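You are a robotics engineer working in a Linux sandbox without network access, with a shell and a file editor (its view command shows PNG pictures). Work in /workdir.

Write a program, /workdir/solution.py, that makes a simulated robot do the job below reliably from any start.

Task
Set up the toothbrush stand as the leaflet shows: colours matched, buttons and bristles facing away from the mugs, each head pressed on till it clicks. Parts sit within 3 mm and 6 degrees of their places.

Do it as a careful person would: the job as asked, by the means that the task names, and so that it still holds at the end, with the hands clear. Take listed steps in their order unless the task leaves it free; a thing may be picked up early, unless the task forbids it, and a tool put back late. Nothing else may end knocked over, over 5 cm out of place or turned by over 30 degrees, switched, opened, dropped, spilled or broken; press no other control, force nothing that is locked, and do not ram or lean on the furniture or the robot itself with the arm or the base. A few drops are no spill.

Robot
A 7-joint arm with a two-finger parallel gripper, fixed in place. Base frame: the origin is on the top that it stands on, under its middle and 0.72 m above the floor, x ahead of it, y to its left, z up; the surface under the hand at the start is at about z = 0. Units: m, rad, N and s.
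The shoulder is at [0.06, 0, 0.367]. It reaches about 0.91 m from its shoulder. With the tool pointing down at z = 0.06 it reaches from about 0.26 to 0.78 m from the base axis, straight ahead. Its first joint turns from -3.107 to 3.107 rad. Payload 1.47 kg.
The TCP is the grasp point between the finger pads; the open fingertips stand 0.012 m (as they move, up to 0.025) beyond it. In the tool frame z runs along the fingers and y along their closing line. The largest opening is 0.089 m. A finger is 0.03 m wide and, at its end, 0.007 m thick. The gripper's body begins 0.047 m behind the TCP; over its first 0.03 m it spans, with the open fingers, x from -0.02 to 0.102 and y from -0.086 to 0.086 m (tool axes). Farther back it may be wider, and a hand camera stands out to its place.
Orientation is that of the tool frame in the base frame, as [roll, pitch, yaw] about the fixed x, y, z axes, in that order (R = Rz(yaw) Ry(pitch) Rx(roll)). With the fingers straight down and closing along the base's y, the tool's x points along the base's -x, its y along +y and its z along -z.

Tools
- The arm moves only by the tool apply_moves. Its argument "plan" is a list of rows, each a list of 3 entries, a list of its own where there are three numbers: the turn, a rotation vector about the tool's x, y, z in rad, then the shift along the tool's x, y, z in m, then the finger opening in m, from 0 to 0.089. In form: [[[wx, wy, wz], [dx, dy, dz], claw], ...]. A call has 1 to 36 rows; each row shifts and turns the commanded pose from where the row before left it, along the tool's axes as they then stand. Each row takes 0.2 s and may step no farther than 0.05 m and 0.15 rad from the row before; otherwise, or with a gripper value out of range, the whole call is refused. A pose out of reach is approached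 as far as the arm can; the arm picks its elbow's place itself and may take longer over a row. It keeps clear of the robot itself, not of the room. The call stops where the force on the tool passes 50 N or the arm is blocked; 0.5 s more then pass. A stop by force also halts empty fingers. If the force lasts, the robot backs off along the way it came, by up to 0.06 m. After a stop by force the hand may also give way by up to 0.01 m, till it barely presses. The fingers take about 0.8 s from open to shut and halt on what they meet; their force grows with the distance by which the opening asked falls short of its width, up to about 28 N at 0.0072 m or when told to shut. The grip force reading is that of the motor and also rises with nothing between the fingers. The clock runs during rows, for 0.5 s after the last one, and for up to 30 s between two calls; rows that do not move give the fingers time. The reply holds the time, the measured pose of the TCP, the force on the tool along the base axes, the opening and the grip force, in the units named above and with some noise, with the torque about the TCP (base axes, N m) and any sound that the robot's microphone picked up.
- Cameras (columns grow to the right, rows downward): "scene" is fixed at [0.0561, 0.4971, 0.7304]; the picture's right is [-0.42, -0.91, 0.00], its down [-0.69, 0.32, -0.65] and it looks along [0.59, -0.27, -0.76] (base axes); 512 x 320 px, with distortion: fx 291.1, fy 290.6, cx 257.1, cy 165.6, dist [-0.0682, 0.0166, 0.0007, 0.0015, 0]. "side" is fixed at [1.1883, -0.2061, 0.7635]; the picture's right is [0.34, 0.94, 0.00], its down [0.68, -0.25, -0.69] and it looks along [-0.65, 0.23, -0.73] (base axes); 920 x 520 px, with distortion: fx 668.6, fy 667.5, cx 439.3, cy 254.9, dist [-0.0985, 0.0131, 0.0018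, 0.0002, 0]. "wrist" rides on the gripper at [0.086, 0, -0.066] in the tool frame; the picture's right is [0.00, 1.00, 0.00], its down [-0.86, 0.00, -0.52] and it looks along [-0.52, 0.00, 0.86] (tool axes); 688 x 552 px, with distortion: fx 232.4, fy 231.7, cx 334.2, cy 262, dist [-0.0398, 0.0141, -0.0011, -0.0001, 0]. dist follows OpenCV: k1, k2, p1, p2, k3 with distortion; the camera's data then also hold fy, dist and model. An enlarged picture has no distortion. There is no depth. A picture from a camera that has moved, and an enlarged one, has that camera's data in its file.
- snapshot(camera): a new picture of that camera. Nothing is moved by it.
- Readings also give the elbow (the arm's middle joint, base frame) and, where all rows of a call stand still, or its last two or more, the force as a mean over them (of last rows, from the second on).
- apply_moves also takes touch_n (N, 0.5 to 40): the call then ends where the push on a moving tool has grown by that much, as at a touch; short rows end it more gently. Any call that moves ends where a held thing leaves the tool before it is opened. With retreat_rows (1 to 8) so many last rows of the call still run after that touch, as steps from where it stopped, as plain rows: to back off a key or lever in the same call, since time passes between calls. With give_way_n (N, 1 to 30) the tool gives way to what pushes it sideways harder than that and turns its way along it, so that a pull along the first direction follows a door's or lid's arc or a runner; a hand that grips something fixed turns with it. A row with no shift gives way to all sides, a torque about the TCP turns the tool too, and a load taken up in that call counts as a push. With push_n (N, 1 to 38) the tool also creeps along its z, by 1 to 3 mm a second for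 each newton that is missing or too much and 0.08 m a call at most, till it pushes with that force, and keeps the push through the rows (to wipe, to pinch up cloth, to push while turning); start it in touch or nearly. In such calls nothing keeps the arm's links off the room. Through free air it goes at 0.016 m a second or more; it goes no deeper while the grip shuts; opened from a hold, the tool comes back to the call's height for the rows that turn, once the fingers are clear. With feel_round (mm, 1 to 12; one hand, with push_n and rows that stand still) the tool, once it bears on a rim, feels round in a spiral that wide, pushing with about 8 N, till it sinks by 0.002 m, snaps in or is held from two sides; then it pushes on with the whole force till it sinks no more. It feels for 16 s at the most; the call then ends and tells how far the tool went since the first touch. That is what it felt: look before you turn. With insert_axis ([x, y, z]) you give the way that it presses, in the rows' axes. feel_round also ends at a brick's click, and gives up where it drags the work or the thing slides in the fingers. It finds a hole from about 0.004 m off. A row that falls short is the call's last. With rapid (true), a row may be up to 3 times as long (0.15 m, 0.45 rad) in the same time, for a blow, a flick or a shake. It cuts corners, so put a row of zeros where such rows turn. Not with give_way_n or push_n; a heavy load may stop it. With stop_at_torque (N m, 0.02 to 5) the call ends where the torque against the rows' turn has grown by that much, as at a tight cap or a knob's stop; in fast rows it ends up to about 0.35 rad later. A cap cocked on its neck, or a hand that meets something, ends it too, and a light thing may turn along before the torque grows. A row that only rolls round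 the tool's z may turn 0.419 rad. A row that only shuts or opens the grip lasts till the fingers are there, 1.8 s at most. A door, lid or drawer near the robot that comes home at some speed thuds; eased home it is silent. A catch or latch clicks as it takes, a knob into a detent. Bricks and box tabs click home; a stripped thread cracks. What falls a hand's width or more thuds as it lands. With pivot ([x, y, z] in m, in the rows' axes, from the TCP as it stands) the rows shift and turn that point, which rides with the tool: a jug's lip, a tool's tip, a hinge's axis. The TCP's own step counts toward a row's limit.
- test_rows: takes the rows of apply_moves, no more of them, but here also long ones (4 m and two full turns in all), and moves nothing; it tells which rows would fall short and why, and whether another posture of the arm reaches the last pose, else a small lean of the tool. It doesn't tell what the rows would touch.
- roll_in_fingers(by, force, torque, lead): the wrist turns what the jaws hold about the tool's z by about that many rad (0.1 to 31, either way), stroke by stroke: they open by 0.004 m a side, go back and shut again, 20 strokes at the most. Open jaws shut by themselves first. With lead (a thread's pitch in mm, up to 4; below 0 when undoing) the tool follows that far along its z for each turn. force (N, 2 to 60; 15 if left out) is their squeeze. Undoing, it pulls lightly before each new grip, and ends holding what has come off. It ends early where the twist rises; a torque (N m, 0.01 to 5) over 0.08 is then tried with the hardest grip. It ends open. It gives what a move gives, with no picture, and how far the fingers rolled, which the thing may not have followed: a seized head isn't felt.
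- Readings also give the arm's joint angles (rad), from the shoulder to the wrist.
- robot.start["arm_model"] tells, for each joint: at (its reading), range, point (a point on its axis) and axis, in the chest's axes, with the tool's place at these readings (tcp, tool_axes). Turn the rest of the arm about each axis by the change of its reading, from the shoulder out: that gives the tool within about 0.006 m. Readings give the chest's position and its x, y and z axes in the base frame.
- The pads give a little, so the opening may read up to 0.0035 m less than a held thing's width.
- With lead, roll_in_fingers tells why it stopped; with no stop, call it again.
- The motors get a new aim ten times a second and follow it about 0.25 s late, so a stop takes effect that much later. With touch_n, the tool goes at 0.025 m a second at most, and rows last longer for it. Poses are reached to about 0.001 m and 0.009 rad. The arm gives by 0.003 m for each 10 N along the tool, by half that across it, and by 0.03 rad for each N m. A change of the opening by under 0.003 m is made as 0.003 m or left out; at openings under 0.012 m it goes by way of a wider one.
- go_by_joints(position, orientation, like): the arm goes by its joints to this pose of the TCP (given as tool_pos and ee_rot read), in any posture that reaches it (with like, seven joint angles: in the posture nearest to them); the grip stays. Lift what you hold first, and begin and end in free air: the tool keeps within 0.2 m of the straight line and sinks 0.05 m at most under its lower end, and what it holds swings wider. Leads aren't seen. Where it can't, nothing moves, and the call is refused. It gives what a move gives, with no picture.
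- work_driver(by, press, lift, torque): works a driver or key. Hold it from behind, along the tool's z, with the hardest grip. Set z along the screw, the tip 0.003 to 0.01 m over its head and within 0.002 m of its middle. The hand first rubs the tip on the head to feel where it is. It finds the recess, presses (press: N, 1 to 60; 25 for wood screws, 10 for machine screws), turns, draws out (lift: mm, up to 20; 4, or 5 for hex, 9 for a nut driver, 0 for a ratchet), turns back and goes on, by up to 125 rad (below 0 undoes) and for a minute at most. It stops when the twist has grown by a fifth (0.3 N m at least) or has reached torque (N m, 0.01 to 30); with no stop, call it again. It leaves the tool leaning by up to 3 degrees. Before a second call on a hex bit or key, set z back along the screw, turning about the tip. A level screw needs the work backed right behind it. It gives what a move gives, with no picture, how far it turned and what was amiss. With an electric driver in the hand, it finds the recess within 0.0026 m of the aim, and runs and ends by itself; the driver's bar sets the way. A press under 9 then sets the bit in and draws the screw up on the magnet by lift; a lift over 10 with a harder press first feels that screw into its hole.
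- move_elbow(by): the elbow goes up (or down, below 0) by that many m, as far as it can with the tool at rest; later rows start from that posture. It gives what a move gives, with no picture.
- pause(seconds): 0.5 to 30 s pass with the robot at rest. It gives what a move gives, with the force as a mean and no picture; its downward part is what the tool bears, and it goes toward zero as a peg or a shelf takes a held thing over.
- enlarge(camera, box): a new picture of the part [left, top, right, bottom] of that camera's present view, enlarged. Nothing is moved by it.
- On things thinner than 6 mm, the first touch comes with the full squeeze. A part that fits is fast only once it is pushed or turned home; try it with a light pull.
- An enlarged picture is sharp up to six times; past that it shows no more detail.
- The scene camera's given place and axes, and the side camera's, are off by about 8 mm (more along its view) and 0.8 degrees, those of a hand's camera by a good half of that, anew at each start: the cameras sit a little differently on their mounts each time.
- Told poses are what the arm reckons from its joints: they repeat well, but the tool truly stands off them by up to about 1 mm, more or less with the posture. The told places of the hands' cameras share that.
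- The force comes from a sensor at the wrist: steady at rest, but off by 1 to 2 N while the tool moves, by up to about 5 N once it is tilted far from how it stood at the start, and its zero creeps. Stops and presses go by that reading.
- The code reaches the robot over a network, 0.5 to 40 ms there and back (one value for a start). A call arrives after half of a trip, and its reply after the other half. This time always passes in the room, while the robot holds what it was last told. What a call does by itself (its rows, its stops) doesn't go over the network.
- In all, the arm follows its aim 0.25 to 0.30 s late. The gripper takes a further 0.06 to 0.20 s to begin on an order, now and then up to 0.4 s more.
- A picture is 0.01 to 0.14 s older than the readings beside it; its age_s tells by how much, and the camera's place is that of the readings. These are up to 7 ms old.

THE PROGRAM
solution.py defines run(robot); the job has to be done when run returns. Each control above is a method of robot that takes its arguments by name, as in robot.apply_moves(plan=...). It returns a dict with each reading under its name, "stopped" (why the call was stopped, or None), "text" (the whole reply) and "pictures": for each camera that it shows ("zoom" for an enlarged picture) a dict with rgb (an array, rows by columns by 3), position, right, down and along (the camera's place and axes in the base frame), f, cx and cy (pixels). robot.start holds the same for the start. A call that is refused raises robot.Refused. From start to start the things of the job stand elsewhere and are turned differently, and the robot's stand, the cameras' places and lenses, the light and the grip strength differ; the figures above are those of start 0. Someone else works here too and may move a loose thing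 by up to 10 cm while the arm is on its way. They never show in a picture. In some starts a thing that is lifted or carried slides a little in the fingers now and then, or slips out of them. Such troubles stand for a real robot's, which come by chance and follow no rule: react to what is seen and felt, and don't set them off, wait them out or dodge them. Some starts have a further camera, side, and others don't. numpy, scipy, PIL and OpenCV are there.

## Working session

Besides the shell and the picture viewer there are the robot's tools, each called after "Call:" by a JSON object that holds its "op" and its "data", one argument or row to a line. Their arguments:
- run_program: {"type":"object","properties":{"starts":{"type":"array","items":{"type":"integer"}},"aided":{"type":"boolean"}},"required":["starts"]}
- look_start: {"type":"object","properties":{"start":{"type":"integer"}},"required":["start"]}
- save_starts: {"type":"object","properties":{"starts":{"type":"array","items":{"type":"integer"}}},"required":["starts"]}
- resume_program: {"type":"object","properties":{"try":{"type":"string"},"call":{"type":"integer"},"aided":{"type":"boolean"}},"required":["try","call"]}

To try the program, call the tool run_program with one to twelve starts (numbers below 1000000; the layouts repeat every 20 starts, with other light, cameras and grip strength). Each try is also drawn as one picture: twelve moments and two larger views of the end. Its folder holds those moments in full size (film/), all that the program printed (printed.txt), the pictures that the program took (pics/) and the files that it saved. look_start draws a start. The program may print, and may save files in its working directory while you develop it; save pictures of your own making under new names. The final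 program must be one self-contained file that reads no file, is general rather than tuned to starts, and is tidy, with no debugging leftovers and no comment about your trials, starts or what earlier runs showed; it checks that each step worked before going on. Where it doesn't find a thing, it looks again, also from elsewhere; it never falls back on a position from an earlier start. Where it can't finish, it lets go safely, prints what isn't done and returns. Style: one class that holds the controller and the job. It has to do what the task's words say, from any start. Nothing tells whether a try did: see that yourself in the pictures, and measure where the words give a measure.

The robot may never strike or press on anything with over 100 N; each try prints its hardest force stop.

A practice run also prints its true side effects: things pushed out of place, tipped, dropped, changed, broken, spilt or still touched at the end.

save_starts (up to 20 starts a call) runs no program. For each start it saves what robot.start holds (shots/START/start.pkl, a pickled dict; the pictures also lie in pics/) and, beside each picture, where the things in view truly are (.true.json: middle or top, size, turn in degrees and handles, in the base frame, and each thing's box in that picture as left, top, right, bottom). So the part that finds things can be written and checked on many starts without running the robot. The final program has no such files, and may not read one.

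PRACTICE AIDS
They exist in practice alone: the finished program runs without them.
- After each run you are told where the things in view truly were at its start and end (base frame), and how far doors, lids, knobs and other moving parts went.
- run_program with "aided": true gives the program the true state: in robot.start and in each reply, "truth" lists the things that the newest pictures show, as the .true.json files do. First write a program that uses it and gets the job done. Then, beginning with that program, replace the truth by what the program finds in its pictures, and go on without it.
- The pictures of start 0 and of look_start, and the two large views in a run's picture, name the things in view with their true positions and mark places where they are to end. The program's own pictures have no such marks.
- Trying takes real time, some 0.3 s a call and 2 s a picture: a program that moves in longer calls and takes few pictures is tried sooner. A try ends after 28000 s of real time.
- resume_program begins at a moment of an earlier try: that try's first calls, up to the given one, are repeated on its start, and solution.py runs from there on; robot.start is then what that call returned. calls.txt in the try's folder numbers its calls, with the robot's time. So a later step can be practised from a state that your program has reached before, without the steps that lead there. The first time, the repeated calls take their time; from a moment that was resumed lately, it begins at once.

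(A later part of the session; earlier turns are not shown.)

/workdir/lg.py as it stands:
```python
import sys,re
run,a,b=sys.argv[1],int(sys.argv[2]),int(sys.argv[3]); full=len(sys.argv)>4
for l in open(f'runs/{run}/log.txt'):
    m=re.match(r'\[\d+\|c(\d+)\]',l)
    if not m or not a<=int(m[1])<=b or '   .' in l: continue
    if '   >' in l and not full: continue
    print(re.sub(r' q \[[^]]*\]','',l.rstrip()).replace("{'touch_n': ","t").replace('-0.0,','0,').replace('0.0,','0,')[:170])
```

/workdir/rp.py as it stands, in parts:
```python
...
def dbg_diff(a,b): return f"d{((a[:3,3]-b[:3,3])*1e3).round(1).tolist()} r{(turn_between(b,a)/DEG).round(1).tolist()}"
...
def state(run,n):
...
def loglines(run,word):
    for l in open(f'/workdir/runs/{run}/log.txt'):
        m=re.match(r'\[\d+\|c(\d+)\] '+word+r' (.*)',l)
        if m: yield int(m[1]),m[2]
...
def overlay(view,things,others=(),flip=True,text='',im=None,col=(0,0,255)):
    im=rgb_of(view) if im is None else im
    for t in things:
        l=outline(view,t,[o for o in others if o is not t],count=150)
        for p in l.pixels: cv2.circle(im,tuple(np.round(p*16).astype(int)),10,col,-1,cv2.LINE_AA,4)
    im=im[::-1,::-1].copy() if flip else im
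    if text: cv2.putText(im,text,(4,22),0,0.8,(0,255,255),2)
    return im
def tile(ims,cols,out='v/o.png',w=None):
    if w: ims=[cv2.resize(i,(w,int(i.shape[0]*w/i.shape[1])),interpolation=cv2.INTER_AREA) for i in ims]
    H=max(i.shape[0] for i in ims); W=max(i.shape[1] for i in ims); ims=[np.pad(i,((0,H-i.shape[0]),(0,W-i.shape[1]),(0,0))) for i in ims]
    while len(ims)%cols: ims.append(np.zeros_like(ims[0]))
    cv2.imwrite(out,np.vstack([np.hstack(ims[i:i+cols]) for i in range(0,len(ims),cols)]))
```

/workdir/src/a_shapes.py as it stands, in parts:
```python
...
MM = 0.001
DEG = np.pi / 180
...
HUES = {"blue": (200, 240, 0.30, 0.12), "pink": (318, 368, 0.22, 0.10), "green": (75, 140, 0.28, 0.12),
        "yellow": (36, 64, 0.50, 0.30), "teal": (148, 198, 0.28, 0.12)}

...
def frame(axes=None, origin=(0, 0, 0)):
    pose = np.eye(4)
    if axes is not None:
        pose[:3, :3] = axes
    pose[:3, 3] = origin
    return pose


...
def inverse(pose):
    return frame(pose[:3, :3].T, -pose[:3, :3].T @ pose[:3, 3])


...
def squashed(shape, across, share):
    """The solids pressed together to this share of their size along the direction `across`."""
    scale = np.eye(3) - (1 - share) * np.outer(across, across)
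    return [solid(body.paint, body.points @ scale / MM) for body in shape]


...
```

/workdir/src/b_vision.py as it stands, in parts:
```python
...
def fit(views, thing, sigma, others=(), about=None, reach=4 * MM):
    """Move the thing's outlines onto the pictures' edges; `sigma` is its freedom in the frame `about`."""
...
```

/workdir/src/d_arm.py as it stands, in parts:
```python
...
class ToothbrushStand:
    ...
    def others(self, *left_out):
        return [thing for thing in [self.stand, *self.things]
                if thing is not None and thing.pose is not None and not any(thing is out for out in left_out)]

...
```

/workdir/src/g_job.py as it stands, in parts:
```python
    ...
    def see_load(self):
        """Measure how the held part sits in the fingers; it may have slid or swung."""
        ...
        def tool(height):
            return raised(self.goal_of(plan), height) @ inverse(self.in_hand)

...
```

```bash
               for seat in self.seats(thing, ready=False) for gap in ((0, 7, 13) if thing.kind == "head" else (0,))]
        marks = np.vstack([grid[k % 2::2] + UP * z for k, z in enumerate(np.arange(5, 75, 4) * MM)])
        yield [(pose, None) for pose in guesses_for(views, thing, marks, ANY_AXIS, 6)]

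    def search(self, thing, views):
        """Find a part in pictures of the whole mat."""
        others, best = self.others(thing), (0.7, None, None)
        for group in self.guesses(thing, views):
            for thing.pose, thing.seat in group:
                score = fit_freely(views, thing, self.freedom(thing), others)
                score -= 0.3 * sum(kind == thing.kind and np.linalg.norm(place - thing.pose[:3, 3]) < 0.01
                                   for kind, place in self.mistaken)
                dbg2('   cand', thing.name, thing.seat, round(score, 2), show(thing.pose))  #DBG
                best = max(best, (score, thing.pose, thing.seat), key=lambda entry: entry[0])
            thing.seat = None
            if best[0] > 1.0:
                break
        _, thing.pose, thing.seat = best
        dbg('search', thing.name, thing.seat, round(best[0], 2), show(thing.pose))  #DBG

    def study(self, thing):
        """Fit a fallen part to enlarged pictures from several sides."""
        views, others = [], self.others(thing)
        for wrist_turn in (-1.9, -0.6, 0.6, 1.9):
            goal = self.viewpoint(skin(thing).mean(0), wrist_turn, 0, 0.24)
            if self.route(goal):
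                self.travel(goal)
                views.append(self.close_up(thing))
        score = fit_freely(views, thing, FALLEN, others)
        dbg('study', thing.name, round(score, 2), show(thing.pose), 'lowest', lowest(thing.shape, thing.pose)); [dbg_draw(view, [thing], others, 'study') for view in views]  #DBG
        if score < 0.6:
            self.forget(thing, mistaken=True)

E
cat > src/f_plan.py <<'E'
    # Planning

    def part(self, kind, colour):
        return next(thing for thing in self.things if (thing.kind, thing.colour) == (kind, colour))

    def beneath(self, thing, seat):
        """The parts that a ring or a head sits on."""
        kinds = {"ring": ("handle",), "head": ("handle", "ring")}.get(thing.kind, ())
        return [self.part(kind, seat) for kind in kinds if seat]

    def seats(self, thing, ready=True):
        """The seats that a part may go to; with `ready`, only where all beneath it is finished."""
        if thing.seat or thing.kind == "tube":
            return [thing.seat or "cup"]
        taken = [other.seat for other in self.things if other.kind == thing.kind]
        return [seat for seat in ([thing.colour] if thing.colour else self.stand.colour) if seat not in taken
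                and all(below.done if ready else below.seat for below in self.beneath(thing, seat))]

    def seat_pose(self, kind, seat):
        if kind == "tube":
            return self.stand.pose @ frame(None, (*CUP, 0))
        pose = self.stand.pose @ frame(None, (ROW[self.stand.colour.index(seat)], PAD_Y * (kind == "mug"), 0))
        handle = self.part("handle", seat)
        if kind in ("ring", "head") and handle.seat:
            pose = handle.pose @ upright(0, 0, 0, yaw_of(pose) - yaw_of(handle.pose))
        return pose @ frame(None, UP * {"ring": SHOULDER, "head": NECK}.get(kind, 0))

    @staticmethod
    def goals(thing, seat, pose):
        """The seat with each pose that the part may have there."""
        return [(seat, pose @ upright(0, 0, 0, spin)) for spin in np.arange(0, 359 * DEG, PERIOD[thing.kind])]

    def reach_costs(self, poses, rise):
        """For each pose, the arm's strain there and `rise` above, and the places of its joints."""
        _, places, strain = self.postures([*poses, *(raised(pose, rise) for pose in poses)])
        return strain.reshape(2, -1).max(0), places[:len(poses)]

    def room_cost(self, pose, places, opening, points, floor):
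        room = min(self.hand_room(pose, opening, points, floor), self.arm_room(places[None], points) - 5 * MM)
        return 3 * max(0, 1 - room / (14 * MM)) ** 2 if room > 2 * MM else np.inf

    def placing(self, thing, grasp, width, goals, cost=0.0, limit=12.0):
        """The cheapest way to set the part down with this grasp at one of the goals, or None."""
        tools, best = np.array([pose @ grasp for _, pose in goals]).reshape(-1, 4, 4), None
        if not len(tools) or tools[:, 2, 2].min() > -0.4:
            return None
        totals, places = self.reach_costs(tools, 0.045)
        start = self.wrist_turn(thing.pose @ grasp)
        for i, ((seat, _), tool) in enumerate(zip(goals, tools)):
            totals[i] += cost + 0.05 * abs(self.wrist_turn(tool) - start)
            if seat and thing.kind in VANTAGE:
                totals[i] += 0.3 - 0.3 * np.cos(heading_of(tool) - yaw_of(self.stand.pose) - VANTAGE[thing.kind])
        around = {seat: self.obstacles(thing, *self.beneath(thing, seat)) for seat in {seat for seat, _ in goals}}
        for i in np.argsort(totals):
            seat, goal = goals[i]
            if totals[i] < limit and (seat or distance_to(thing.shape, carry(inverse(goal), around[seat])) > 0.015):
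                total = totals[i] + self.room_cost(tools[i], places[i], width + 8 * MM, around[seat], self.mat)
                if total < limit:
                    best, limit = SimpleNamespace(thing=thing, grasp=grasp, width=width, seat=seat, goal=goal,
                                                  cost=total), total
        return best

    def plan(self, thing, goals):
        """The cheapest way to take the part and set it down at one of the goals, or None."""
        options = lying_grasps(thing) if is_lying(thing) else upright_grasps(thing.kind, thing.colour)
        costs, grasps, widths = map(np.array, zip(*options))
        picks, points = thing.pose @ grasps, self.obstacles(thing, *self.beneath(thing, thing.seat))
        strain, places = self.reach_costs(picks, 0.06)
        costs = costs + strain + [sum(2 * np.exp(-(np.linalg.norm(turn_between(pick, tried)) / 0.4) ** 2)
                                      for tried in thing.failed) for pick in picks]
        best, limit, floor = None, 12.0, min(self.mat, lowest(thing.shape, thing.pose))
        for k in np.argsort(costs):
            if costs[k] < limit:
                cost = costs[k] + self.room_cost(picks[k], places[k], widths[k] + 16 * MM, points, floor)
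                if cost < limit and (plan := self.placing(thing, grasps[k], widths[k], goals, cost, limit + 0.1)):
                    best, limit = plan, plan.cost - 0.1
        return best

    def plan_seat(self, thing, seats):
        return self.plan(thing, [goal for seat in seats
                                 for goal in self.goals(thing, seat, self.seat_pose(thing.kind, seat))])

    def choose(self, todo):
        """The next move among these parts: the one that is cheap and leaves the others cheap."""
        def outlook(plan):
            thing, before = plan.thing, (plan.thing.pose, plan.thing.seat)
            thing.pose, thing.seat = plan.goal, plan.seat
            rest = [self.plan_seat(other, self.seats(other)) for other in todo if other is not thing]
            thing.pose, thing.seat = before
            return 1.2 * plan.cost + sum(later.cost if later else 12 for later in rest)

        plans = [self.plan_seat(thing, [seat]) for thing in todo for seat in self.seats(thing)]
        return min(filter(None, plans), key=outlook, default=None)

    def free_spots(self, thing):
        """A few roomy places on the mat, in easy reach."""
        feet = self.floor[abs(np.linalg.norm((self.floor - self.pivots[0])[:, :2], axis=1) - 0.53) < 0.19]
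        room = cKDTree(self.obstacles(thing)[:, :2]).query(feet[:, :2])[0]
        scores = (room > 0.035) * (1 + np.minimum(room, 0.07) - 0.1 * np.linalg.norm(feet - thing.pose[:3, 3], axis=1))
        return feet[peaks(scores, feet, 0.045, 6)]

    def goals_aside(self, thing, tilt=0.0):
        """Poses of the part on the free spots, with this tilt and turned every way."""
        hinge = np.cross(thing.pose[:3, 2], UP)
        axes = turn(hinge / (np.linalg.norm(hinge) + 1e-9) * (tilt_of(thing.pose) - tilt)) @ thing.pose[:3, :3]
        rest = frame(axes, -axes @ UP * HEIGHT[thing.kind] / 2)
        rest = raised(rest, -lowest(thing.shape, rest))
        return [(None, upright(*spot, yaw) @ rest) for spot in self.free_spots(thing)
                for yaw in np.arange(0, 360, 15) * DEG]

    def plan_rescue(self, thing):
        """A way to stand a lying part up, or else to lay it where the hand can come at it better."""
        # A ring that is tipped over half way drops flat by itself.
        plan = self.plan(thing, self.goals_aside(thing, 40 * DEG * (thing.kind == "ring")))
        if plan and plan.cost < 5:
            return plan
        across = [(None, pose) for _, pose in self.goals_aside(thing, tilt_of(thing.pose))
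                  if abs(np.cos(np.arctan2(*pose[1::-1, 2]) - self.azimuth(pose))) < 0.8]
        return (thing.tries % 3 == 1 and self.plan(thing, across)) or plan or self.plan(thing, across)

    def plan_aside(self, thing):
        """A way to stand the part on a free spot, facing about as it will have to."""
        return self.plan(thing, [goal for spot in self.free_spots(thing)
                                 for goal in self.goals(thing, None, upright(*spot, yaw_of(self.stand.pose)))]
                         ) or self.plan(thing, self.goals_aside(thing))

    def make_way(self, thing):
        """For a part that can't be set in one move: a move that brings it, or else a neighbour, to a free spot."""
        loose = [other for other in self.others(self.stand) if other.tries < TRIES and not is_lying(other)
                 and (other is thing or not other.seat)]
        loose.sort(key=lambda other: np.linalg.norm(other.pose[:3, 3] - thing.pose[:3, 3]))
        return next(filter(None, map(self.plan_aside, loose[:3])), None)

    def next_plan(self):
        """Fallen parts are stood up first; then comes the leaflet's earliest unfinished step."""
        left = [thing for thing in self.others(self.stand) if not thing.done and thing.tries < TRIES]
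        for thing in filter(is_lying, left):
            if plan := self.plan_rescue(thing):
                return plan
        for kind in ORDER:
            todo = [thing for thing in left if thing.kind == kind and self.seats(thing) and not is_lying(thing)]
            if todo and (plan := self.choose([t for t in todo if t.seat] or todo) or self.make_way(todo[0])):
                return plan
        return next(filter(None, map(self.make_way, filter(is_lying, left))), None)

E
cat > src/g_job.py <<'E'
    # Taking a part

    def check_round(self):
        """Look whether the parts in view are still in their places."""
        view = self.look()
        for thing in self.others(self.stand, self.held):
            others = self.others(thing)
            if is_gone(view, thing, others) and quality([self.close_up(thing)], thing, others) < 0.6:
                self.forget(thing)
                raise Setback(f"the {thing.name} is not where it was")

    def sight(self, thing, closely):
        """Fit a part that is to be taken to an enlarged picture; False if it was far from where it was thought."""
        before, others, sigma = thing.pose, self.others(thing), self.freedom(thing)
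        view = self.close_up(thing)
        if closely or sigma is FALLEN:
            score = fit([view], thing, sigma * np.array([1, 1, 1, 1, 1, thing.kind not in ROUND]) * 0.3, others)
        else:
            score = fit_freely([view], thing, sigma, others)
        spin = yaw_of(inverse(before) @ thing.pose)
        thing.pose = thing.pose @ upright(0, 0, 0, wrap(spin, PERIOD[thing.kind]) - spin)
        dbg('sight', thing.name, round(score, 2), show(thing.pose), dbg_diff(thing.pose, before)); dbg_draw(view, [thing], others, 'sight')  #DBG
        if score < 0.8:
            thing.pose = before
        if score < 0.6 and not closely:
            self.forget(thing, mistaken=True)
            raise Setback(f"the {thing.name} is not where it was")
        return is_near(before, thing.pose, 5 * MM, 6 * DEG)

    @staticmethod
    def above(thing, tool):
        """The tool pose raised till the fingertips are well over the part."""
        tips = carry(tool, [(x, 0, 0.026) for x in (-0.015, 0.015)])[:, 2].min()
        return raised(tool, max(0.045, skin(thing)[:, 2].max() + 0.02 - tips))

    def approach(self, plan):
        """Go above the part and look; False if it stands otherwise than the plan took it to."""
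        thing = plan.thing
        self.grip, hover = plan.width + 16 * MM, self.above(thing, thing.pose @ plan.grasp)
        self.travel(hover)
        self.check_round()
        self.move(hover, step=0.02)
        return self.sight(thing, closely=False)

    def grasp(self, plan):
        """Lower the open fingers round the part and close them."""
        thing = plan.thing
        self.grip, tool = plan.width + 16 * MM, thing.pose @ plan.grasp
        self.move(self.above(thing, tool))
        if self.move(tool, step=4 * MM, touch_n=5) and self.tool[2, 3] > tool[2, 3] + 2.5 * MM:
            thing.failed.append(tool)
            raise Setback(f"the hand met something on its way down to the {thing.name}")
        least = self.tool[2, 3] + MM if self.reply["stopped"] else 0
        self.sight(thing, closely=True)
        tool = thing.pose @ plan.grasp
        tool = raised(tool, max(0, least - tool[2, 3]))
        if least or not is_near(self.tool, tool, MM, 2 * DEG):
            self.move(tool, step=2 * MM)
        self.set_grip(0)
        if not self.holds() or abs(self.opening - plan.width) > 5 * MM:
            thing.failed.append(tool)
            self.set_grip(plan.width + 16 * MM)
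            raise Setback(f"the fingers did not close on the {thing.name} as they should")
        self.held, self.in_hand = thing, inverse(self.tool) @ thing.pose
        if thing.kind == "tube":
            thing.shape = squashed(thing.shape, self.in_hand[1, :3], min(1, (self.opening + 0.7 * MM) / plan.width))

    def pick(self, plan):
        thing = plan.thing
        self.grasp(plan)
        lift, thing.seat = 0.035 if thing.kind == "head" else 0.022 + ENTRY[thing.kind] * bool(thing.seat), None
        self.move(raised(self.tool, lift), step=6 * MM)
        self.see_load()

    def see_load(self):
        """Measure how the held part sits in the fingers; it may have slid or swung."""
        thing, known = self.held, self.tool @ self.in_hand
        thing.pose = known
        view, others = self.close_up(thing), self.others(thing)
        about = self.tool @ frame(None, (0, 0, fingertip(self.opening) - 8 * MM))
        sigma = np.array(IN_HAND[thing.kind]) * [MM, MM, MM, DEG, DEG, DEG]
        first = fit([view], thing, sigma, others, about, reach=(4 if thing.kind == "tube" else 2) * MM)
        best, best_pose = first, thing.pose if first > 0.7 else known
        for slide, swing in product((0, 4, 8, 14, 21, 28, 35), (0, -6, 6, -13, 13)):
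            if best > 1.2 or slide * MM > HEIGHT[thing.kind] * 0.6:
                break
            thing.pose = raised(twisted(known, np.array([0, 0, 0, 0, swing * DEG, 0]), about), -slide * MM)
            score = fit([view], thing, sigma, others, about)
            if score > max(best, first + 0.2, 0.9):
                best, best_pose = score, thing.pose
        thing.pose = best_pose
        dbg('load', thing.name, round(first, 2), round(best, 2), show(thing.pose), 'change', dbg_diff(inverse(self.tool) @ thing.pose, self.in_hand)); dbg_draw(view, [thing], others, 'load')  #DBG
        self.in_hand = inverse(self.tool) @ thing.pose

    # Setting it down

    def see_seat(self, thing, seat):
        """Fit what takes the part to an enlarged picture."""
        self.stand.pose, thing.pose = self.surveyed, self.tool @ self.in_hand
        if thing.kind in ("ring", "head"):
            target, pose = self.part("handle", seat), self.seat_pose("handle", seat)
            target.pose = pose @ upright(0, 0, 0, yaw_of(target.pose) - yaw_of(pose))
            view = self.look(skin(target)[skin_of("handle", seat)[:, 2] > 0.05])
        else:
            target = self.stand
            view = self.look(skin(target)[np.linalg.norm(skin(target) - thing.pose[:3, 3], axis=1) < 0.13])
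        before = target.pose
        score = fit([view], target, STEADY, self.others(target), reach=2.5 * MM)
        dbg('seat', target.name, round(score, 2), show(target.pose), 'change', dbg_diff(target.pose, before)); dbg_draw(view, [target], self.others(target), 'seat')  #DBG
        if score < 0.3:
            self.doubtful = True
            raise Setback(f"the {target.name} is not where it was")
        if score < 0.8:
            target.pose = before

    def goal_of(self, plan):
        """Where the part is to stand, by the latest fit of its seat."""
        if not plan.seat:
            return plan.goal
        pose = self.seat_pose(plan.thing.kind, plan.seat)
        return pose @ upright(0, 0, 0, yaw_of(plan.goal) - yaw_of(pose))

    def follow_load(self, plan):
        """See the load, and make sure that the hand still has room at the goal."""
        self.see_load()
        thing, grasp = plan.thing, inverse(self.in_hand)
        if plan.seat and not self.placing(thing, grasp, plan.width, [(plan.seat, self.goal_of(plan))]):
            raise Setback(f"the {thing.name} has slid too far in the fingers")

    def put(self, plan):
        """Bring the held part to its goal, feel that it is down, and let go."""
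        thing, entry = plan.thing, ENTRY[plan.thing.kind] * bool(plan.seat)
        threaded = plan.seat and thing.kind in ("ring", "head")

        def tool(height):
            return raised(self.goal_of(plan), height) @ inverse(self.in_hand)

        def gap():
            return (self.tool @ self.in_hand)[2, 3] - self.goal_of(plan)[2, 3]

        self.travel(tool(entry + 0.022))
        self.follow_load(plan)
        for nudge in np.array([(0, 0), (0, 0), (1, 0), (-1, 0), (0, 1), (0, -1)]) * MM:
            self.move(raised(self.tool, max(0, entry + 6 * MM - gap())), raised(tool(0), max(gap(), entry + 6 * MM)),
                      tool(entry + 6 * MM), step=8 * MM)
            if plan.seat:
                self.see_seat(thing, plan.seat)
            self.follow_load(plan)
            aside = self.tool[:3, :2] @ nudge * [1, 1, 0]
            self.move(shifted(tool(entry + 3 * MM), aside), step=2 * MM)
            met = self.move(shifted(tool(entry - 1.5 * MM), aside), step=MM, touch_n=4)
            dbg('entry', dbg_diff(self.tool, tool(entry)))  #DBG
            if not met:
                self.move(shifted(tool(-3 * MM), aside), step=MM, touch_n=6 if threaded else 4)
            dbg('down', dbg_diff(self.tool, tool(0)))  #DBG
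            if gap() > 1.5 * MM:
                self.see_load()
            if not plan.seat or gap() < (entry - 2.5 * MM if threaded else 2.5 * MM):
                break
        else:
            thing.failed.append(self.tool)
            raise Setback(f"the {thing.name} does not go in")
        if plan.seat and thing.kind == "head":
            self.push(thing, tool(0), 16, until=7.5 * MM)
        self.let_go(plan.width)
        thing.seat = plan.seat
        if not plan.seat and tilt_of(plan.goal) < DEG:
            thing.pose = upright(*thing.pose[:2, 3], self.mat, yaw_of(thing.pose))
        self.move(self.above(thing, self.tool), step=0.01)

    def let_go(self, width):
        thing, self.held = self.held, None
        thing.pose, thing.shape = self.tool @ self.in_hand, shape_of(thing.kind, thing.colour)
        self.set_grip(max(self.opening, width) + (16 if thing.kind == "head" else 10) * MM)

    def stroke(self, tool, by):
        """A short vertical move that also brings the hand, which gives under load, back to the line of `tool`."""
        self.move(raised(tool, self.tool[2, 3] - tool[2, 3] + by), step=abs(by) / 1.9)
        dbg('stroke', self.force - self.unloaded, dbg_diff(self.tool, tool))  #DBG
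        return self.force[2] - self.unloaded[2]

    def push(self, head, tool, most, until, ease=True):
        """Push a head down till it clicks, the force reaches `most` or the hand is within `until` of `tool`."""
        force = self.force[2] - self.unloaded[2]
        while force < most and self.tool[2, 3] > tool[2, 3] + until:
            force = self.stroke(tool, -2.5 * MM)
            if "snap" in self.reply["text"] or "click" in self.reply["text"]:
                head.clicked = True
                break
        if ease:
            self.ease(tool)

    def ease(self, tool):
        for _ in range(10):
            force = self.force[2] - self.unloaded[2]
            if force < 4:
                break
            self.stroke(tool, min(4 * MM, 0.5 * MM * force))

    # Finishing it

    def judge(self, thing):
        """Fit a part that is in its seat to an enlarged picture from above."""
        view, others, found = self.close_up(thing), self.others(thing), []
        seat = self.seat_pose(thing.kind, thing.seat)
        home = seat @ upright(0, 0, 0, yaw_of(thing.pose) - yaw_of(seat))
        for thing.pose in (home, raised(home, thing.pose[2, 3] - home[2, 3]), thing.pose):
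            sigma = SEATED * [1, 1, 1, 1, 1, thing.kind not in ROUND]
            found.append((fit([view], thing, sigma, others, reach=3 * MM) - 0.04 * len(found), thing.pose))
        score, thing.pose = max(found, key=lambda entry: entry[0])
        if score < 1 and thing.kind not in ROUND:
            found.append((fit_freely([view], thing, SEATED, others) - 0.15, thing.pose))
            score, thing.pose = max(found, key=lambda entry: entry[0])
        dbg('placed', thing.name, [round(f[0], 2) for f in found], show(thing.pose), dbg_diff(thing.pose, seat)); dbg_draw(view, [thing], others, 'placed')  #DBG
        if score < 0.55:
            self.forget(thing, mistaken=True)
            raise Setback(f"the {thing.name} did not stay in its place")

    def is_in_seat(self, thing):
        if not thing.seat:
            return False
        miss = inverse(self.seat_pose(thing.kind, thing.seat)) @ thing.pose
        if thing.kind == "head":
            return miss[2, 3] < ENTRY["head"]
        return np.linalg.norm(miss[:3, 3]) < 2.7 * MM and tilt_of(miss) < 4 * DEG

    def misturn(self, thing):
        return 0 if thing.kind in ROUND else wrap(yaw_of(thing.pose) - yaw_of(self.stand.pose), PERIOD[thing.kind])

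    def twist(self, plan):
        """Turn a part in its seat to face the right way; a head is pushed down so that its handle stays."""
        thing = plan.thing
        self.grasp(plan)
        if thing.kind == "tube":
            self.see_load()
        tool, angle = self.tool, self.misturn(thing)
        if thing.kind == "head":
            self.push(thing, tool, 10, until=-6 * MM, ease=False)
        tool = twisted(tool, np.r_[0, 0, 0, -UP * angle], frame(None, thing.pose[:3, 3]))
        self.move(*(twisted(tool, np.r_[0, 0, self.tool[2, 3] - tool[2, 3], UP * angle * share],
                            frame(None, thing.pose[:3, 3])) for share in np.linspace(1, 0, 6)[1:]))
        self.ease(tool)
        self.let_go(plan.width)
        self.move(self.above(thing, self.tool), step=0.01)

    def press(self, head):
        """Press a head home with the shut fingertips on its top."""
        seat = self.seat_pose("head", head.seat)
        top = carry(seat, UP * HEIGHT["head"])
        headings = np.arange(0, 360, 30) * DEG
        tools = [frame(pointing(yaw_of(seat) + heading, 0), top + UP * (fingertip(0) + MM)) for heading in headings]
        costs = self.reach_costs(tools, 0.04)[0] + np.cos(headings) ** 2 + [
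            0.1 * abs(self.wrist_turn(tool) - self.wrist_turn(self.tool)) for tool in tools]
        tool, gap = tools[np.argmin(costs)], head.pose[2, 3] - seat[2, 3]
        self.grip = 0
        self.travel(raised(tool, gap + 0.015))
        self.move(raised(tool, gap + 5 * MM), step=5 * MM)
        if not self.move(raised(tool, -3 * MM), step=MM, touch_n=3):
            self.forget(head)
            raise Setback("the head is not on its handle")
        self.push(head, tool, 43, until=-4 * MM)
        head.pose = raised(head.pose, self.tool[2, 3] - tool[2, 3] - gap)
        head.clicked |= self.tool[2, 3] - tool[2, 3] < 2 * MM
        self.move(raised(self.tool, 0.01), step=4 * MM)
        self.grip = 0.04
        self.move(raised(self.tool, 0.015))

    def finish(self, plan):
        """From above a part in its seat: look, then turn or press it till it is right."""
        thing = plan.thing
        for allowed in np.array([3, 3, 3.5, 4, 4.5]) * DEG:
            self.judge(thing)
            if not self.is_in_seat(thing):
                return
            if abs(self.misturn(thing)) > allowed + DEG * thing.clicked:
                self.twist(plan)
            elif thing.kind == "head" and not thing.clicked:
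                self.press(thing)
            else:
                thing.done = True
                dbg('RESULT', thing.name, thing.seat)  #DBG
                return

    # The job

    def carry_out(self, plan):
        thing = plan.thing
        dbg('PLAN', thing.name, plan.seat, round(plan.cost, 1), dbg_grasp(plan.grasp), show(plan.goal))  #DBG
        thing.tries += 1
        if not self.approach(plan):
            return
        if not self.is_in_seat(thing):
            self.pick(plan)
            self.put(plan)
        if thing.seat:
            self.finish(plan)
        else:
            self.sight(thing, closely=False)

    def free_hand(self, at_once):
        """Stand what the hand holds on a free spot, or `at_once` on what is under it, and go straight up."""
        thing = self.held
        if thing and not self.holds():
            self.let_go(GRIPS[thing.kind][0] * MM)
            self.forget(thing)
            self.robot.pause(seconds=3)
        elif thing and thing.seat:
            self.let_go(self.opening)
        elif thing:
            thing.pose = self.tool @ self.in_hand
            plan = not at_once and self.placing(thing, inverse(self.in_hand), self.opening, self.goals_aside(thing))
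            if plan:
                self.move(raised(self.tool, ENTRY[thing.kind] + 5 * MM), step=4 * MM)
                self.put(plan)
            else:
                self.move(raised(self.tool, -0.25), step=3 * MM, touch_n=4)
                self.let_go(self.opening)
                self.forget(thing)
        self.move(raised(self.tool, np.clip(0.3 - self.tool[2, 3], 0, 0.1)), step=0.01)

    def work(self):
        """Make move after move till a last look over everything shows nothing left to do."""
        setbacks, checked = 0, False
        while setbacks < 6:
            try:
                if setbacks:
                    self.free_hand(at_once=setbacks > 1)
                if self.doubtful or any(thing.pose is None and thing.tries < TRIES for thing in self.things):
                    self.doubtful = False
                    self.look_over()
                setbacks = 0
                if plan := self.next_plan():
                    checked = False
                    self.carry_out(plan)
                elif checked:
                    return
                else:
                    checked = self.doubtful = True
            except Setback as setback:
                print(setback)
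                dbg('SETBACK', setback)  #DBG
                setbacks += 1
        raise RuntimeError("too many setbacks in a row")

    def run(self):
        try:
            self.survey()
            self.work()
        except (RuntimeError, Setback, self.robot.Refused) as error:
            print(f"Stopping: {error}")
            with suppress(Setback, self.robot.Refused):
                self.free_hand(at_once=True)
        left = [thing.name for thing in self.things if not thing.done] if self.things else ["all of it"]
        print(f"Not done: {', '.join(left)}" if left else "The stand is set up.")

E
python3 - <<'E'
import os; os.chdir('/workdir')
def sub(path, old, new, count=1):
    s=open(path).read(); assert s.count(old)>=1,(path,old); open(path,'w').write(s.replace(old,new,count))
sub('src/a_shapes.py','from functools import','from contextlib import suppress\nfrom functools import')
sub('src/a_shapes.py','def upright(x','''def is_near(a, b, shift, angle):
    return np.linalg.norm(a[:3, 3] - b[:3, 3]) < shift and np.linalg.norm(turn_between(a, b)) < angle


def upright(x''')
sub('src/d_arm.py','STILL = [[','''# The same for a held part, in millimetres and degrees along and about the tool's axes.
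IN_HAND = {"mug": (1, 0.7, 3, 1.5, 3, 0), "tube": (1, 1, 2, 3, 3, 5), "handle": (1, 0.7, 3, 1.5, 3, 3),
           "ring": (1, 0.7, 2, 1, 2, 0), "head": (1, 0.7, 3, 1.5, 3, 0.5)}
STILL = [[''')
sub('src/d_arm.py','self.unloaded, self.mistaken = self.force, []','self.unloaded, self.mistaken, self.doubtful = self.force, [], False')
sub('src/d_arm.py','self.stand, self.things = None, []','self.stand, self.surveyed, self.things = None, None, []')
sub('rp.py',"j.held=None if r['held']","j.surveyed=r['stand']; j.mistaken=[]; j.floor=np.empty((0,3)); j.held=None if r['held']")
sub('rp.py',"j.reply={'gripper_force':28}","j.reply={'gripper_force':28,'stopped':None}")
E
python3 build.py && cat > t12.py <<'E'
# in-hand fits replayed
from rp import *
import collections
res=collections.defaultdict(list)
logs=[]
def dbg(*a): logs.append(a)
for s in map(int,sys.argv[1:]):
    run=f'011_start{s}'; prev=None; ih=None
    for n,l in loglines(run,'load'):
        j,v=state(run,n); t=j.held
        key=j.things.index(t) if False else [x is t for x in j.things].index(True)
        if prev is not None and prev[0]==key and n-prev[1]<8: j.in_hand=ih
        if t.kind=='tube': t.shape=squashed(t.shape,j.in_hand[1,:3],min(1,(j.opening+.7*MM)/.019))
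        j.see_load(); ih=j.in_hand; prev=(key,n); a=logs[-1]; res[t.kind].append(a[2])
        if a[3]!=a[2] or a[2]<0.9 or t.kind=='tube': print(s,n,a[1],a[2],a[3],a[6],round(j.opening*1e3,1))
for k,v in res.items(): print(k,len(v),np.percentile(v,[0,5,25,50,100]))
E
(python3 t12.py 0 1 2 4 > d1.txt & python3 t12.py 5 6 7 8 > d2.txt; wait); cat d1.txt d2.txt
```

```text
Traceback (most recent call last):
  File "/workdir/t12.py", line 14, in <module>
    j.see_load(); ih=j.in_hand; prev=(key,n); a=logs[-1]; res[t.kind].append(a[2])
                                                ~~~~^^^^
IndexError: list index out of range
Traceback (most recent call last):
  File "/workdir/t12.py", line 14, in <module>
    j.see_load(); ih=j.in_hand; prev=(key,n); a=logs[-1]; res[t.kind].append(a[2])
                                                ~~~~^^^^
IndexError: list index out of range
```

```bash
cd /workdir && sed -i 's/^def dbg(\*a): logs.append(a)/import rp; rp.dbg=lambda *a: logs.append(a)/' t12.py && (python3 t12.py 0 1 2 4 > d1.txt & python3 t12.py 5 6 7 8 > d2.txt; wait); cat d1.txt d2.txt | sed 's/-0.0,/0,/g'
```

```text
0 104 tube 1.57 1.57 d[-1.4, -0.1, 1.2] r[1.4, -0.6, -0.8] 16.0
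0 106 tube 1.43 1.43 d[0.1, 0.2, 0.4] r[0.1, 0.1, -0.4] 16.0
0 109 tube 1.3 1.3 d[-0.1, -0.1, 0.4] r[0.1, 0.3, -0.4] 16.0
1 106 tube 1.42 1.42 d[-0.4, 0.8, 0.5] r[1.7, -0.4, 2.9] 16.3
1 108 tube 1.32 1.32 d[1.0, -0.2, 0.9] r[0.3, 1.0, -2.4] 16.3
1 111 tube 1.26 1.26 d[0.1, 0.0, 0.3] r[-0.1, 0.2, -0.4] 16.3
1 115 tube 1.15 1.15 d[-1.0, -0.2, -0.0] r[0.2, -0.4, -0.1] 16.3
1 206 yellow ring 0.88 1.12 d[1.1, 0.5, 1.3] r[-0.4, 13.6, -0.0] 19.6
2 121 tube 0.89 0.89 d[-1.6, 1.1, 1.0] r[-2.2, -0.6, -6.5] 17.8
2 123 tube 0.97 0.97 d[2.4, 0.8, -2.1] r[-0.6, 2.5, -2.2] 17.8
2 126 tube 0.91 0.91 d[-3.8, -0.9, 2.7] r[2.4, -3.2, 3.1] 17.8
2 130 tube 1.02 1.22 d[-5.2, -1.0, 5.6] r[1.4, -2.2, 1.0] 17.8
2 133 tube 1.11 1.11 d[3.3, 0.4, -1.9] r[0, 3.1, 0.6] 17.8
4 106 tube 1.37 1.37 d[-0.7, -0.9, 0.7] r[1.0, -0.4, -0.7] 15.8
4 108 tube 1.38 1.38 d[-0.2, -0.1, 0.6] r[-0.1, 0.0, -0.6] 15.8
4 111 tube 1.28 1.28 d[0.5, 0.1, 0.2] r[0.1, 0.6, 0.2] 15.8
4 115 tube 1.18 1.18 d[-1.2, 0.5, -0.2] r[-0.4, -0.7, -0.2] 15.8
4 118 tube 1.1 1.1 d[-0.6, 1.0, 0.7] r[-0.4, 0.0, -0.2] 15.8
mug 49 [1.35  1.562 1.67  1.7   1.79 ]
tube 17 [0.89  0.906 1.1   1.26  1.57 ]
handle 48 [1.45  1.497 1.56  1.59  1.72 ]
ring 90 [0.88  1.279 1.42  1.52  1.74 ]
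head 123 [1.02  1.08  1.185 1.24  1.67 ]
5 104 tube 1.57 1.57 d[-0.7, -0.3, -0.5] r[-0.7, -1.0, 2.0] 16.0
5 106 tube 1.46 1.46 d[0.5, 1.1, -0.9] r[-0.3, 0.7, -0.2] 16.0
5 109 tube 1.28 1.28 d[0, 0.2, 0.6] r[-0.2, 0.0, -0.3] 16.0
5 113 tube 1.04 1.04 d[-1.3, -0.1, 0.1] r[0.2, -0.8, 1.1] 16.0
5 116 tube 1.16 1.16 d[0.9, 0.3, 0.2] r[-0.2, 0.9, -0.0] 16.0
5 120 tube 1.08 1.08 d[-1.3, -0.3, 0.1] r[0.0, -0.9, 0.5] 16.0
5 123 tube 1.19 1.19 d[1.1, 0.1, -0.2] r[-0.1, 0.8, -0.2] 16.0
5 127 tube 1.11 1.11 d[-0.7, -0.1, -0.1] r[0.1, -0.6, 0.6] 16.0
5 130 tube 1.16 1.16 d[1.1, 0.7, 0.1] r[-0.3, 0.8, -0.8] 16.0
5 134 tube 1.11 1.11 d[-0.7, -0.2, 0.0] r[0.2, -0.6, 0.5] 16.0
5 137 tube 1.21 1.21 d[0.3, 0.2, -0.3] r[-0.2, 0.4, -0.4] 16.0
5 141 tube 1.11 1.11 d[-0.5, -0.5, 0.4] r[0.1, -0.5, 0.5] 16.0
5 144 tube 1.23 1.23 d[0.8, 0.4, -0.0] r[-0.2, 0.6, -0.2] 16.0
5 148 tube 1.1 1.1 d[-0.6, 0.1, 0.3] r[0.2, -0.6, 0.3] 16.0
6 105 tube 1.37 1.37 d[-1.2, -0.5, 0.8] r[2.0, -0.7, 6.4] 16.4
6 107 tube 1.21 1.21 d[0.2, 0.1, 0.5] r[0.2, 0.8, 2.0] 16.4
6 110 tube 1.18 1.18 d[0.3, -0.1, 0.4] r[0.1, 0.4, 0.9] 16.4
6 114 tube 1.14 1.14 d[-0.2, 0.1, -0.1] r[0.0, -0.1, -0.5] 16.4
6 117 tube 1.16 1.16 d[-0.1, 0.4, 0.5] r[-0.3, 0, 1.9] 16.4
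6 121 tube 1.12 1.12 d[-1.0, -0.4, 0.5] r[0.4, -0.8, 1.1] 16.4
6 124 tube 1.17 1.17 d[0.1, 0.4, -0.2] r[-0.4, 0.4, -1.0] 16.4
6 128 tube 1.13 1.13 d[0.0, -0.1, -0.2] r[0.1, -0.1, 0.7] 16.4
6 131 tube 1.11 1.11 d[0.1, 0.5, 0.4] r[-0.1, 0.2, -0.6] 16.4
7 104 tube 1.42 1.42 d[-2.4, 0.8, 3.3] r[-0.5, -1.3, 2.2] 16.8
7 106 tube 1.31 1.31 d[0.5, 0.0, -0.7] r[-0.3, 1.5, -0.2] 16.8
7 109 tube 1.3 1.3 d[-0.6, 0.3, 0.4] r[-0.1, 0, 0.0] 16.8
7 113 tube 1.23 1.23 d[-1.0, -0.5, 0.6] r[0.3, -0.6, 0.4] 16.8
7 116 tube 1.26 1.26 d[0.3, 0.3, -0.1] r[-0.2, 0.6, -0.1] 16.8
7 120 tube 1.19 1.19 d[-0.3, 0.1, 0.5] r[0.1, -0.5, 0.7] 16.8
7 123 tube 1.25 1.25 d[0.5, 0.1, -0.2] r[-0.2, 0.6, -0.3] 16.8
7 127 tube 1.1 1.1 d[-0.6, -0.3, 0.4] r[0.2, -0.5, 0.5] 16.8
7 498 head 0.68 1.5 d[-0.3, 1.0, 0.6] r[1.9, 1.1, -0.2] 14.4
8 107 tube 1.49 1.49 d[-1.7, 0.8, 2.1] r[-1.1, -0.9, 0.3] 16.3
8 109 tube 1.34 1.34 d[0.4, -1.2, 0.0] r[-0.1, 0.8, -0.4] 16.3
8 112 tube 1.25 1.25 d[0.1, 0.4, 0.2] r[0, 0.7, 0.6] 16.3
8 116 tube 1.27 1.27 d[-0.2, -0.2, 1.0] r[0, -0.3, 0.4] 16.3
8 119 tube 1.21 1.21 d[0.2, 0.0, -0.5] r[0, 0.4, -0.3] 16.3
8 574 head 0.21 1.33 d[0.5, 1.3, 34.0] r[-1.9, 1.2, -0.2] 11.9
mug 48 [1.27   1.5835 1.67   1.705  1.8   ]
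tube 36 [1.04   1.095  1.1275 1.2    1.57  ]
handle 46 [1.46   1.505  1.5825 1.63   1.75  ]
ring 109 [1.27  1.314 1.45  1.57  1.79 ]
head 124 [0.21   0.993  1.1375 1.24   1.59  ]
```

```bash
cd /workdir && cat > t13.py <<'E'
from rp import *
ims=[]
for s,ns in ((2,(121,123,126)),(0,(104,106,109)),(7,(104,106,109)),(1,(206,))):
    ih=None
    for n in ns:
        j,v=state(f'011_start{s}',n); t=j.held
        if ih is not None: j.in_hand=ih
        if t.kind=='tube': t.shape=squashed(t.shape,j.in_hand[1,:3],min(1,(j.opening+.7*MM)/.019))
        j.see_load(); ih=j.in_hand
        im=overlay(v,[t],j.others(),text=''); ims.append(im[:,190:520] if t.kind=='tube' else im[:,130:560])
tile(ims,5)
E
python3 t13.py; python3 lg.py 011_start2 112 122 f
```

```text
[200|c112]   > 7  [0.2642, -0.3437, 0.1438] F [-0.2, 0, 0.2] w 0.0614 0.1
[200|c113] placed pink mug 0.78 0.6 (262.7,-344.1,25.7) yaw 28.3 tilt 0.1 d[0.2, 0.2, 0.5] r[-0.1, -0.1, -1.5]
[200|c113] RESULT pink mug True False
[200|c113] PLAN tube cup 1.7 lean 0.4 heading 0
[205|c114]   > 19  [0.3843, -0.0712, 0.1763] F [-0.4, 0.3, 0.0] w 0.0355 0.1
[205|c116] sight tube 0.74 0.53 (380.7,-66.5,8.0) yaw 97.3 tilt 0.0 d[-2.6, -0.1, -0.0] r[0, 0, 1.7]
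[210|c117]   > 23 t5} [0.3813, -0.072, 0.0936] F [-0.8, 0.5, 0.6] w 0.0355 0.1
[210|c118] sight tube 0.71 0.5 (381.1,-67.3,8.0) yaw 95.6 tilt 0.0 d[0.5, -0.8, -0.0] r[0, 0, -1.7]
[212|c119]   > 3  [0.3811, -0.072, 0.0935] F [-1.2, 0.4, 0.6] w 0.0178 27.6
[214|c120]   > 5  [0.3813, -0.0729, 0.1162] F [-0.5, 0.3, -0.5] w 0.0178 28.1
[214|c121] load tube 0.67 (381.2,-65.4,29.9) yaw 95.6 tilt 1.8 change d[-2.4, 0, 1.8] r[0, -1.9, -0.0]
[218|c122]   > 13  [0.2695, -0.1507, 0.1465] F [-0.7, 0.3, -0.7] w 0.0178 27.9
```

View /workdir/v/o.png

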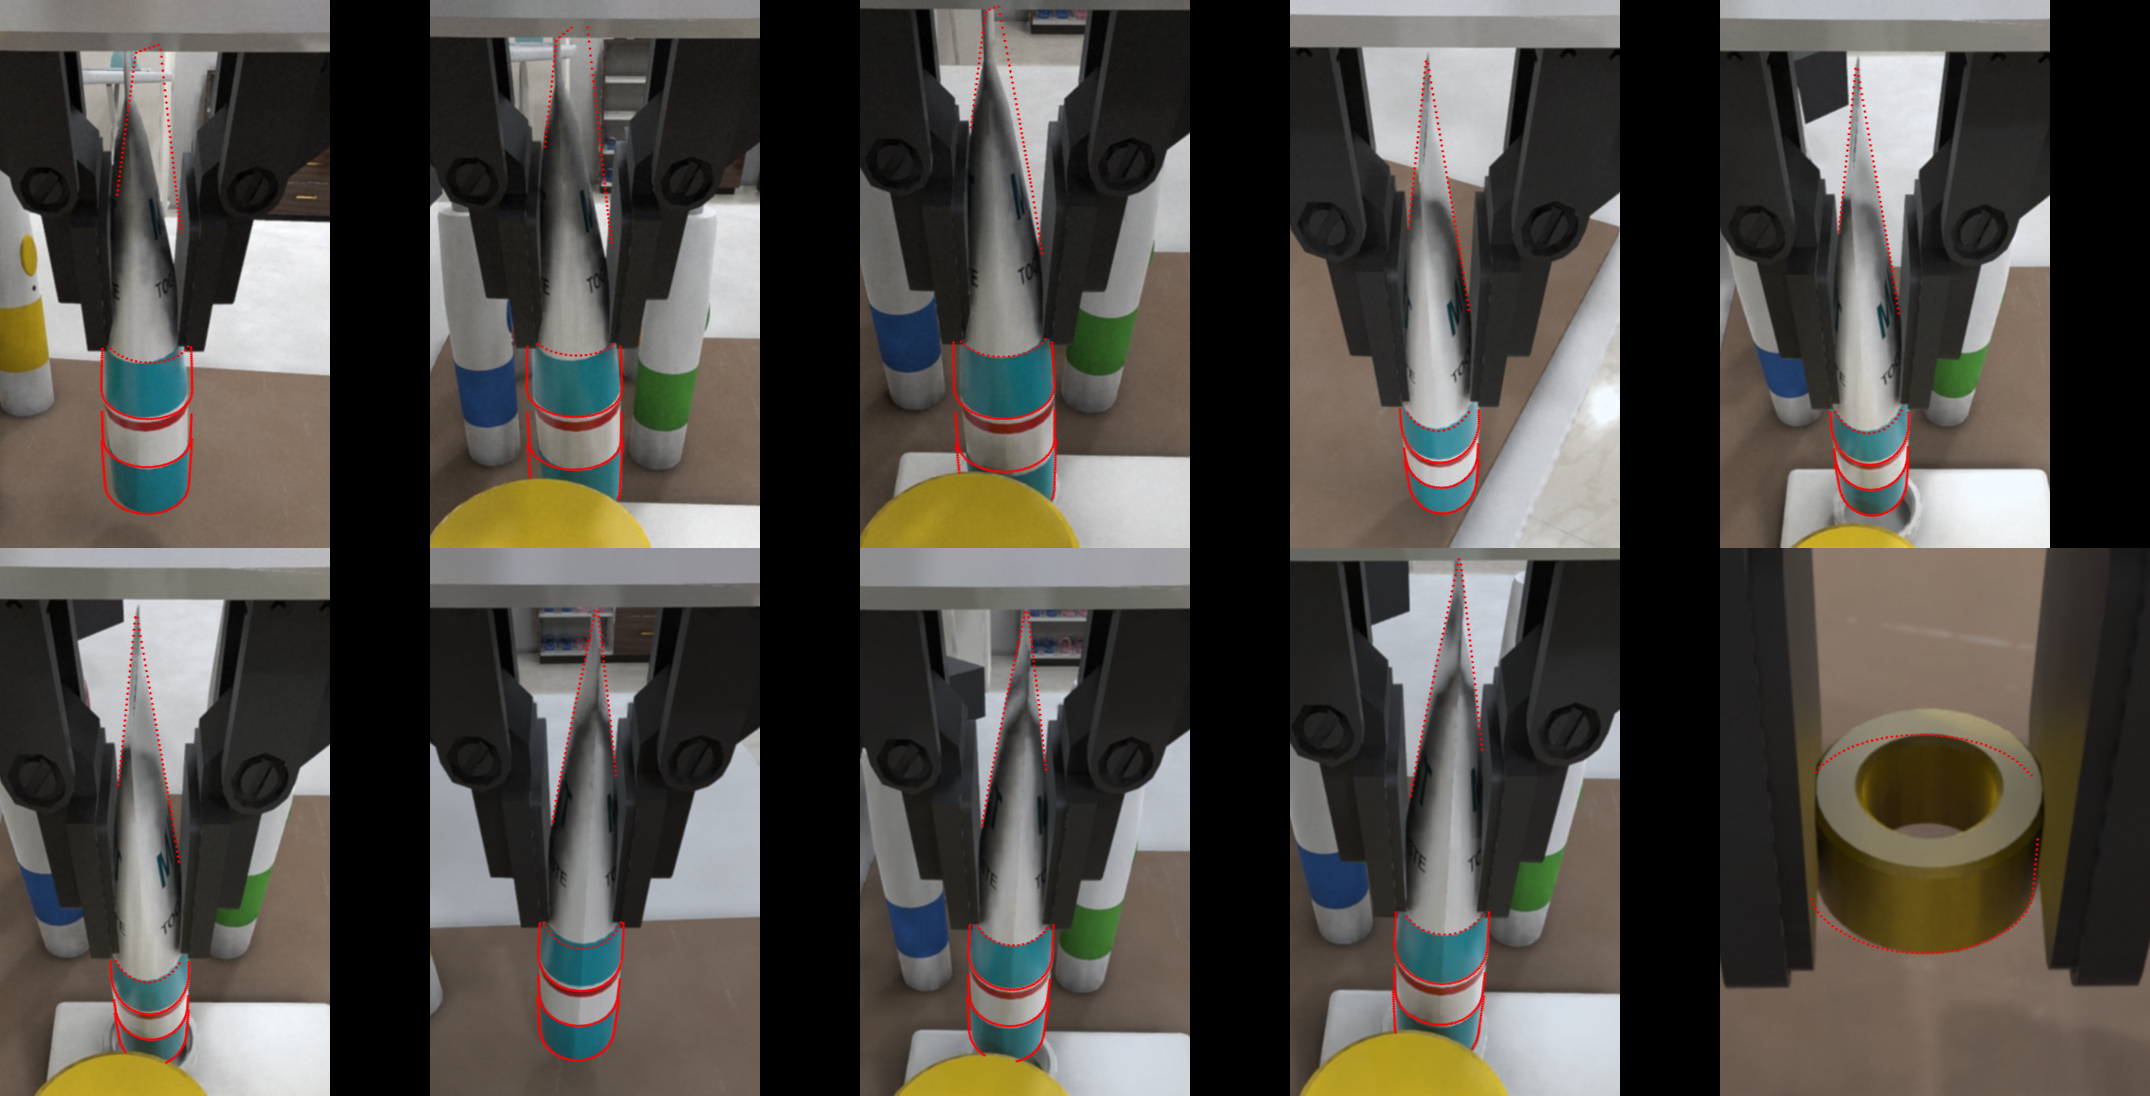

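```bash
cd /workdir && sed -i 's/"yellow": (36, 64, 0.50, 0.30)/"yellow": (36, 64, 0.50, 0.17)/' src/a_shapes.py && cat > t14.py <<'E'
from rp import *
for s in (0,1,2,4,5,6,7,8):
    run=f'011_start{s}'; n=[n for n,l in loglines(run,'load') if l.startswith('tube')][0]
    j,v=state(run,n); t=j.held; p0=j.tool@j.in_hand; about=j.tool@frame(None,(0,0,0.016)); sh=t.shape
    sigma=np.array(IN_HAND['tube'])*[MM,MM,MM,DEG,DEG,DEG]; out=[]
    for share in (0.94,0.91,0.88,0.85,0.82):
        t.shape=squashed(sh,j.in_hand[1,:3],share); t.pose=p0
        fit([v],t,sigma,j.others(t),about); q=fit([v],t,sigma,j.others(t),about,reach=2*MM); d=((inverse(j.tool)@t.pose)[:3,3]-j.in_hand[:3,3])*1e3
        out.append(f'{q:.2f}({d[0]:.1f},{d[2]:.1f})')
    print(s,round(j.opening*1e3,1),*out,dbg_diff(inverse(j.tool)@t.pose,j.in_hand))
E
python3 t14.py; for s in 0 1 2 4 5 6 7 8; do grep -h -A12 "PLAN tube" runs/011_start$s/log.txt | grep -E "PLAN|>" | grep -o "lean.*\|w 0.01.*" | cut -c1-22 | head -2 | tr '\n' ' '; echo; done
```

```text
0 16.0 1.30(-2.4,3.5) 1.49(-2.2,2.8) 1.57(-1.5,1.5) 1.50(-0.5,-0.2) 1.35(0.2,-1.1) d[0.2, -0.2, -1.1] r[1.4, -0.5, 0.1]
1 16.3 1.47(-1.9,3.6) 1.55(-1.1,2.1) 1.54(0.2,-0.7) 1.36(1.3,-2.8) 1.14(0.5,-0.7) d[0.5, -0.1, -0.7] r[2.2, -0.6, 8.7]
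2 17.8 1.14(-1.9,2.2) 1.43(-2.0,1.9) 1.48(-1.4,0.2) 1.39(-0.1,-2.2) 1.20(1.4,-3.2) d[1.4, -0.1, -3.2] r[-0.9, 0.8, -8.2]
4 15.8 1.08(-1.7,2.3) 1.30(-1.5,2.0) 1.36(-1.3,1.8) 1.37(-0.5,0.4) 1.29(-0.2,0.0) d[-0.2, -1.0, 0.0] r[0.7, -1.2, -1.9]
5 16.0 1.49(-2.9,3.7) 1.56(-1.9,1.8) 1.55(-0.7,-0.6) 1.44(1.1,-3.6) 1.23(0.4,-1.9) d[0.4, 0.5, -1.9] r[-1.2, -0.7, -3.8]
6 16.4 1.17(-1.0,1.0) 1.31(-1.9,2.6) 1.42(-1.4,1.4) 1.45(-0.2,-1.4) 1.33(0.0,-1.2) d[0.0, -1.1, -1.2] r[2.5, -1.0, 13.2]
7 16.8 1.25(-1.7,2.6) 1.47(-2.4,3.4) 1.47(-1.2,1.2) 1.40(0.2,-2.1) 1.23(-0.2,-0.7) d[-0.2, 0.1, -0.7] r[-0.1, -0.6, 1.5]
8 16.3 1.40(-3.1,5.0) 1.50(-2.4,3.7) 1.52(-1.5,1.7) 1.41(0.1,-1.1) 1.28(0.1,-0.6) d[0.1, 1.1, -0.6] r[-1.2, -0.6, 0.4]
lean -0.0 heading 0 w 0.016 27.6 q [0.3, 0 
lean 0.1 heading 180 w 0.0163 27.7 q [0.3,  
lean 0.4 heading 0 w 0.0178 27.6 q [-0.4, 
lean 0.1 heading 0 w 0.0158 28.1 q [0.6,  
lean 0.1 heading 180 w 0.016 27.9 q [0.7, 0 
lean 0.1 heading 0 w 0.0164 27.4 q [0.5,  
lean 0.2 heading 0 w 0.0168 27.8 q [0.1,  
lean 0.1 heading 180 w 0.0163 27.8 q [0.5,  
```

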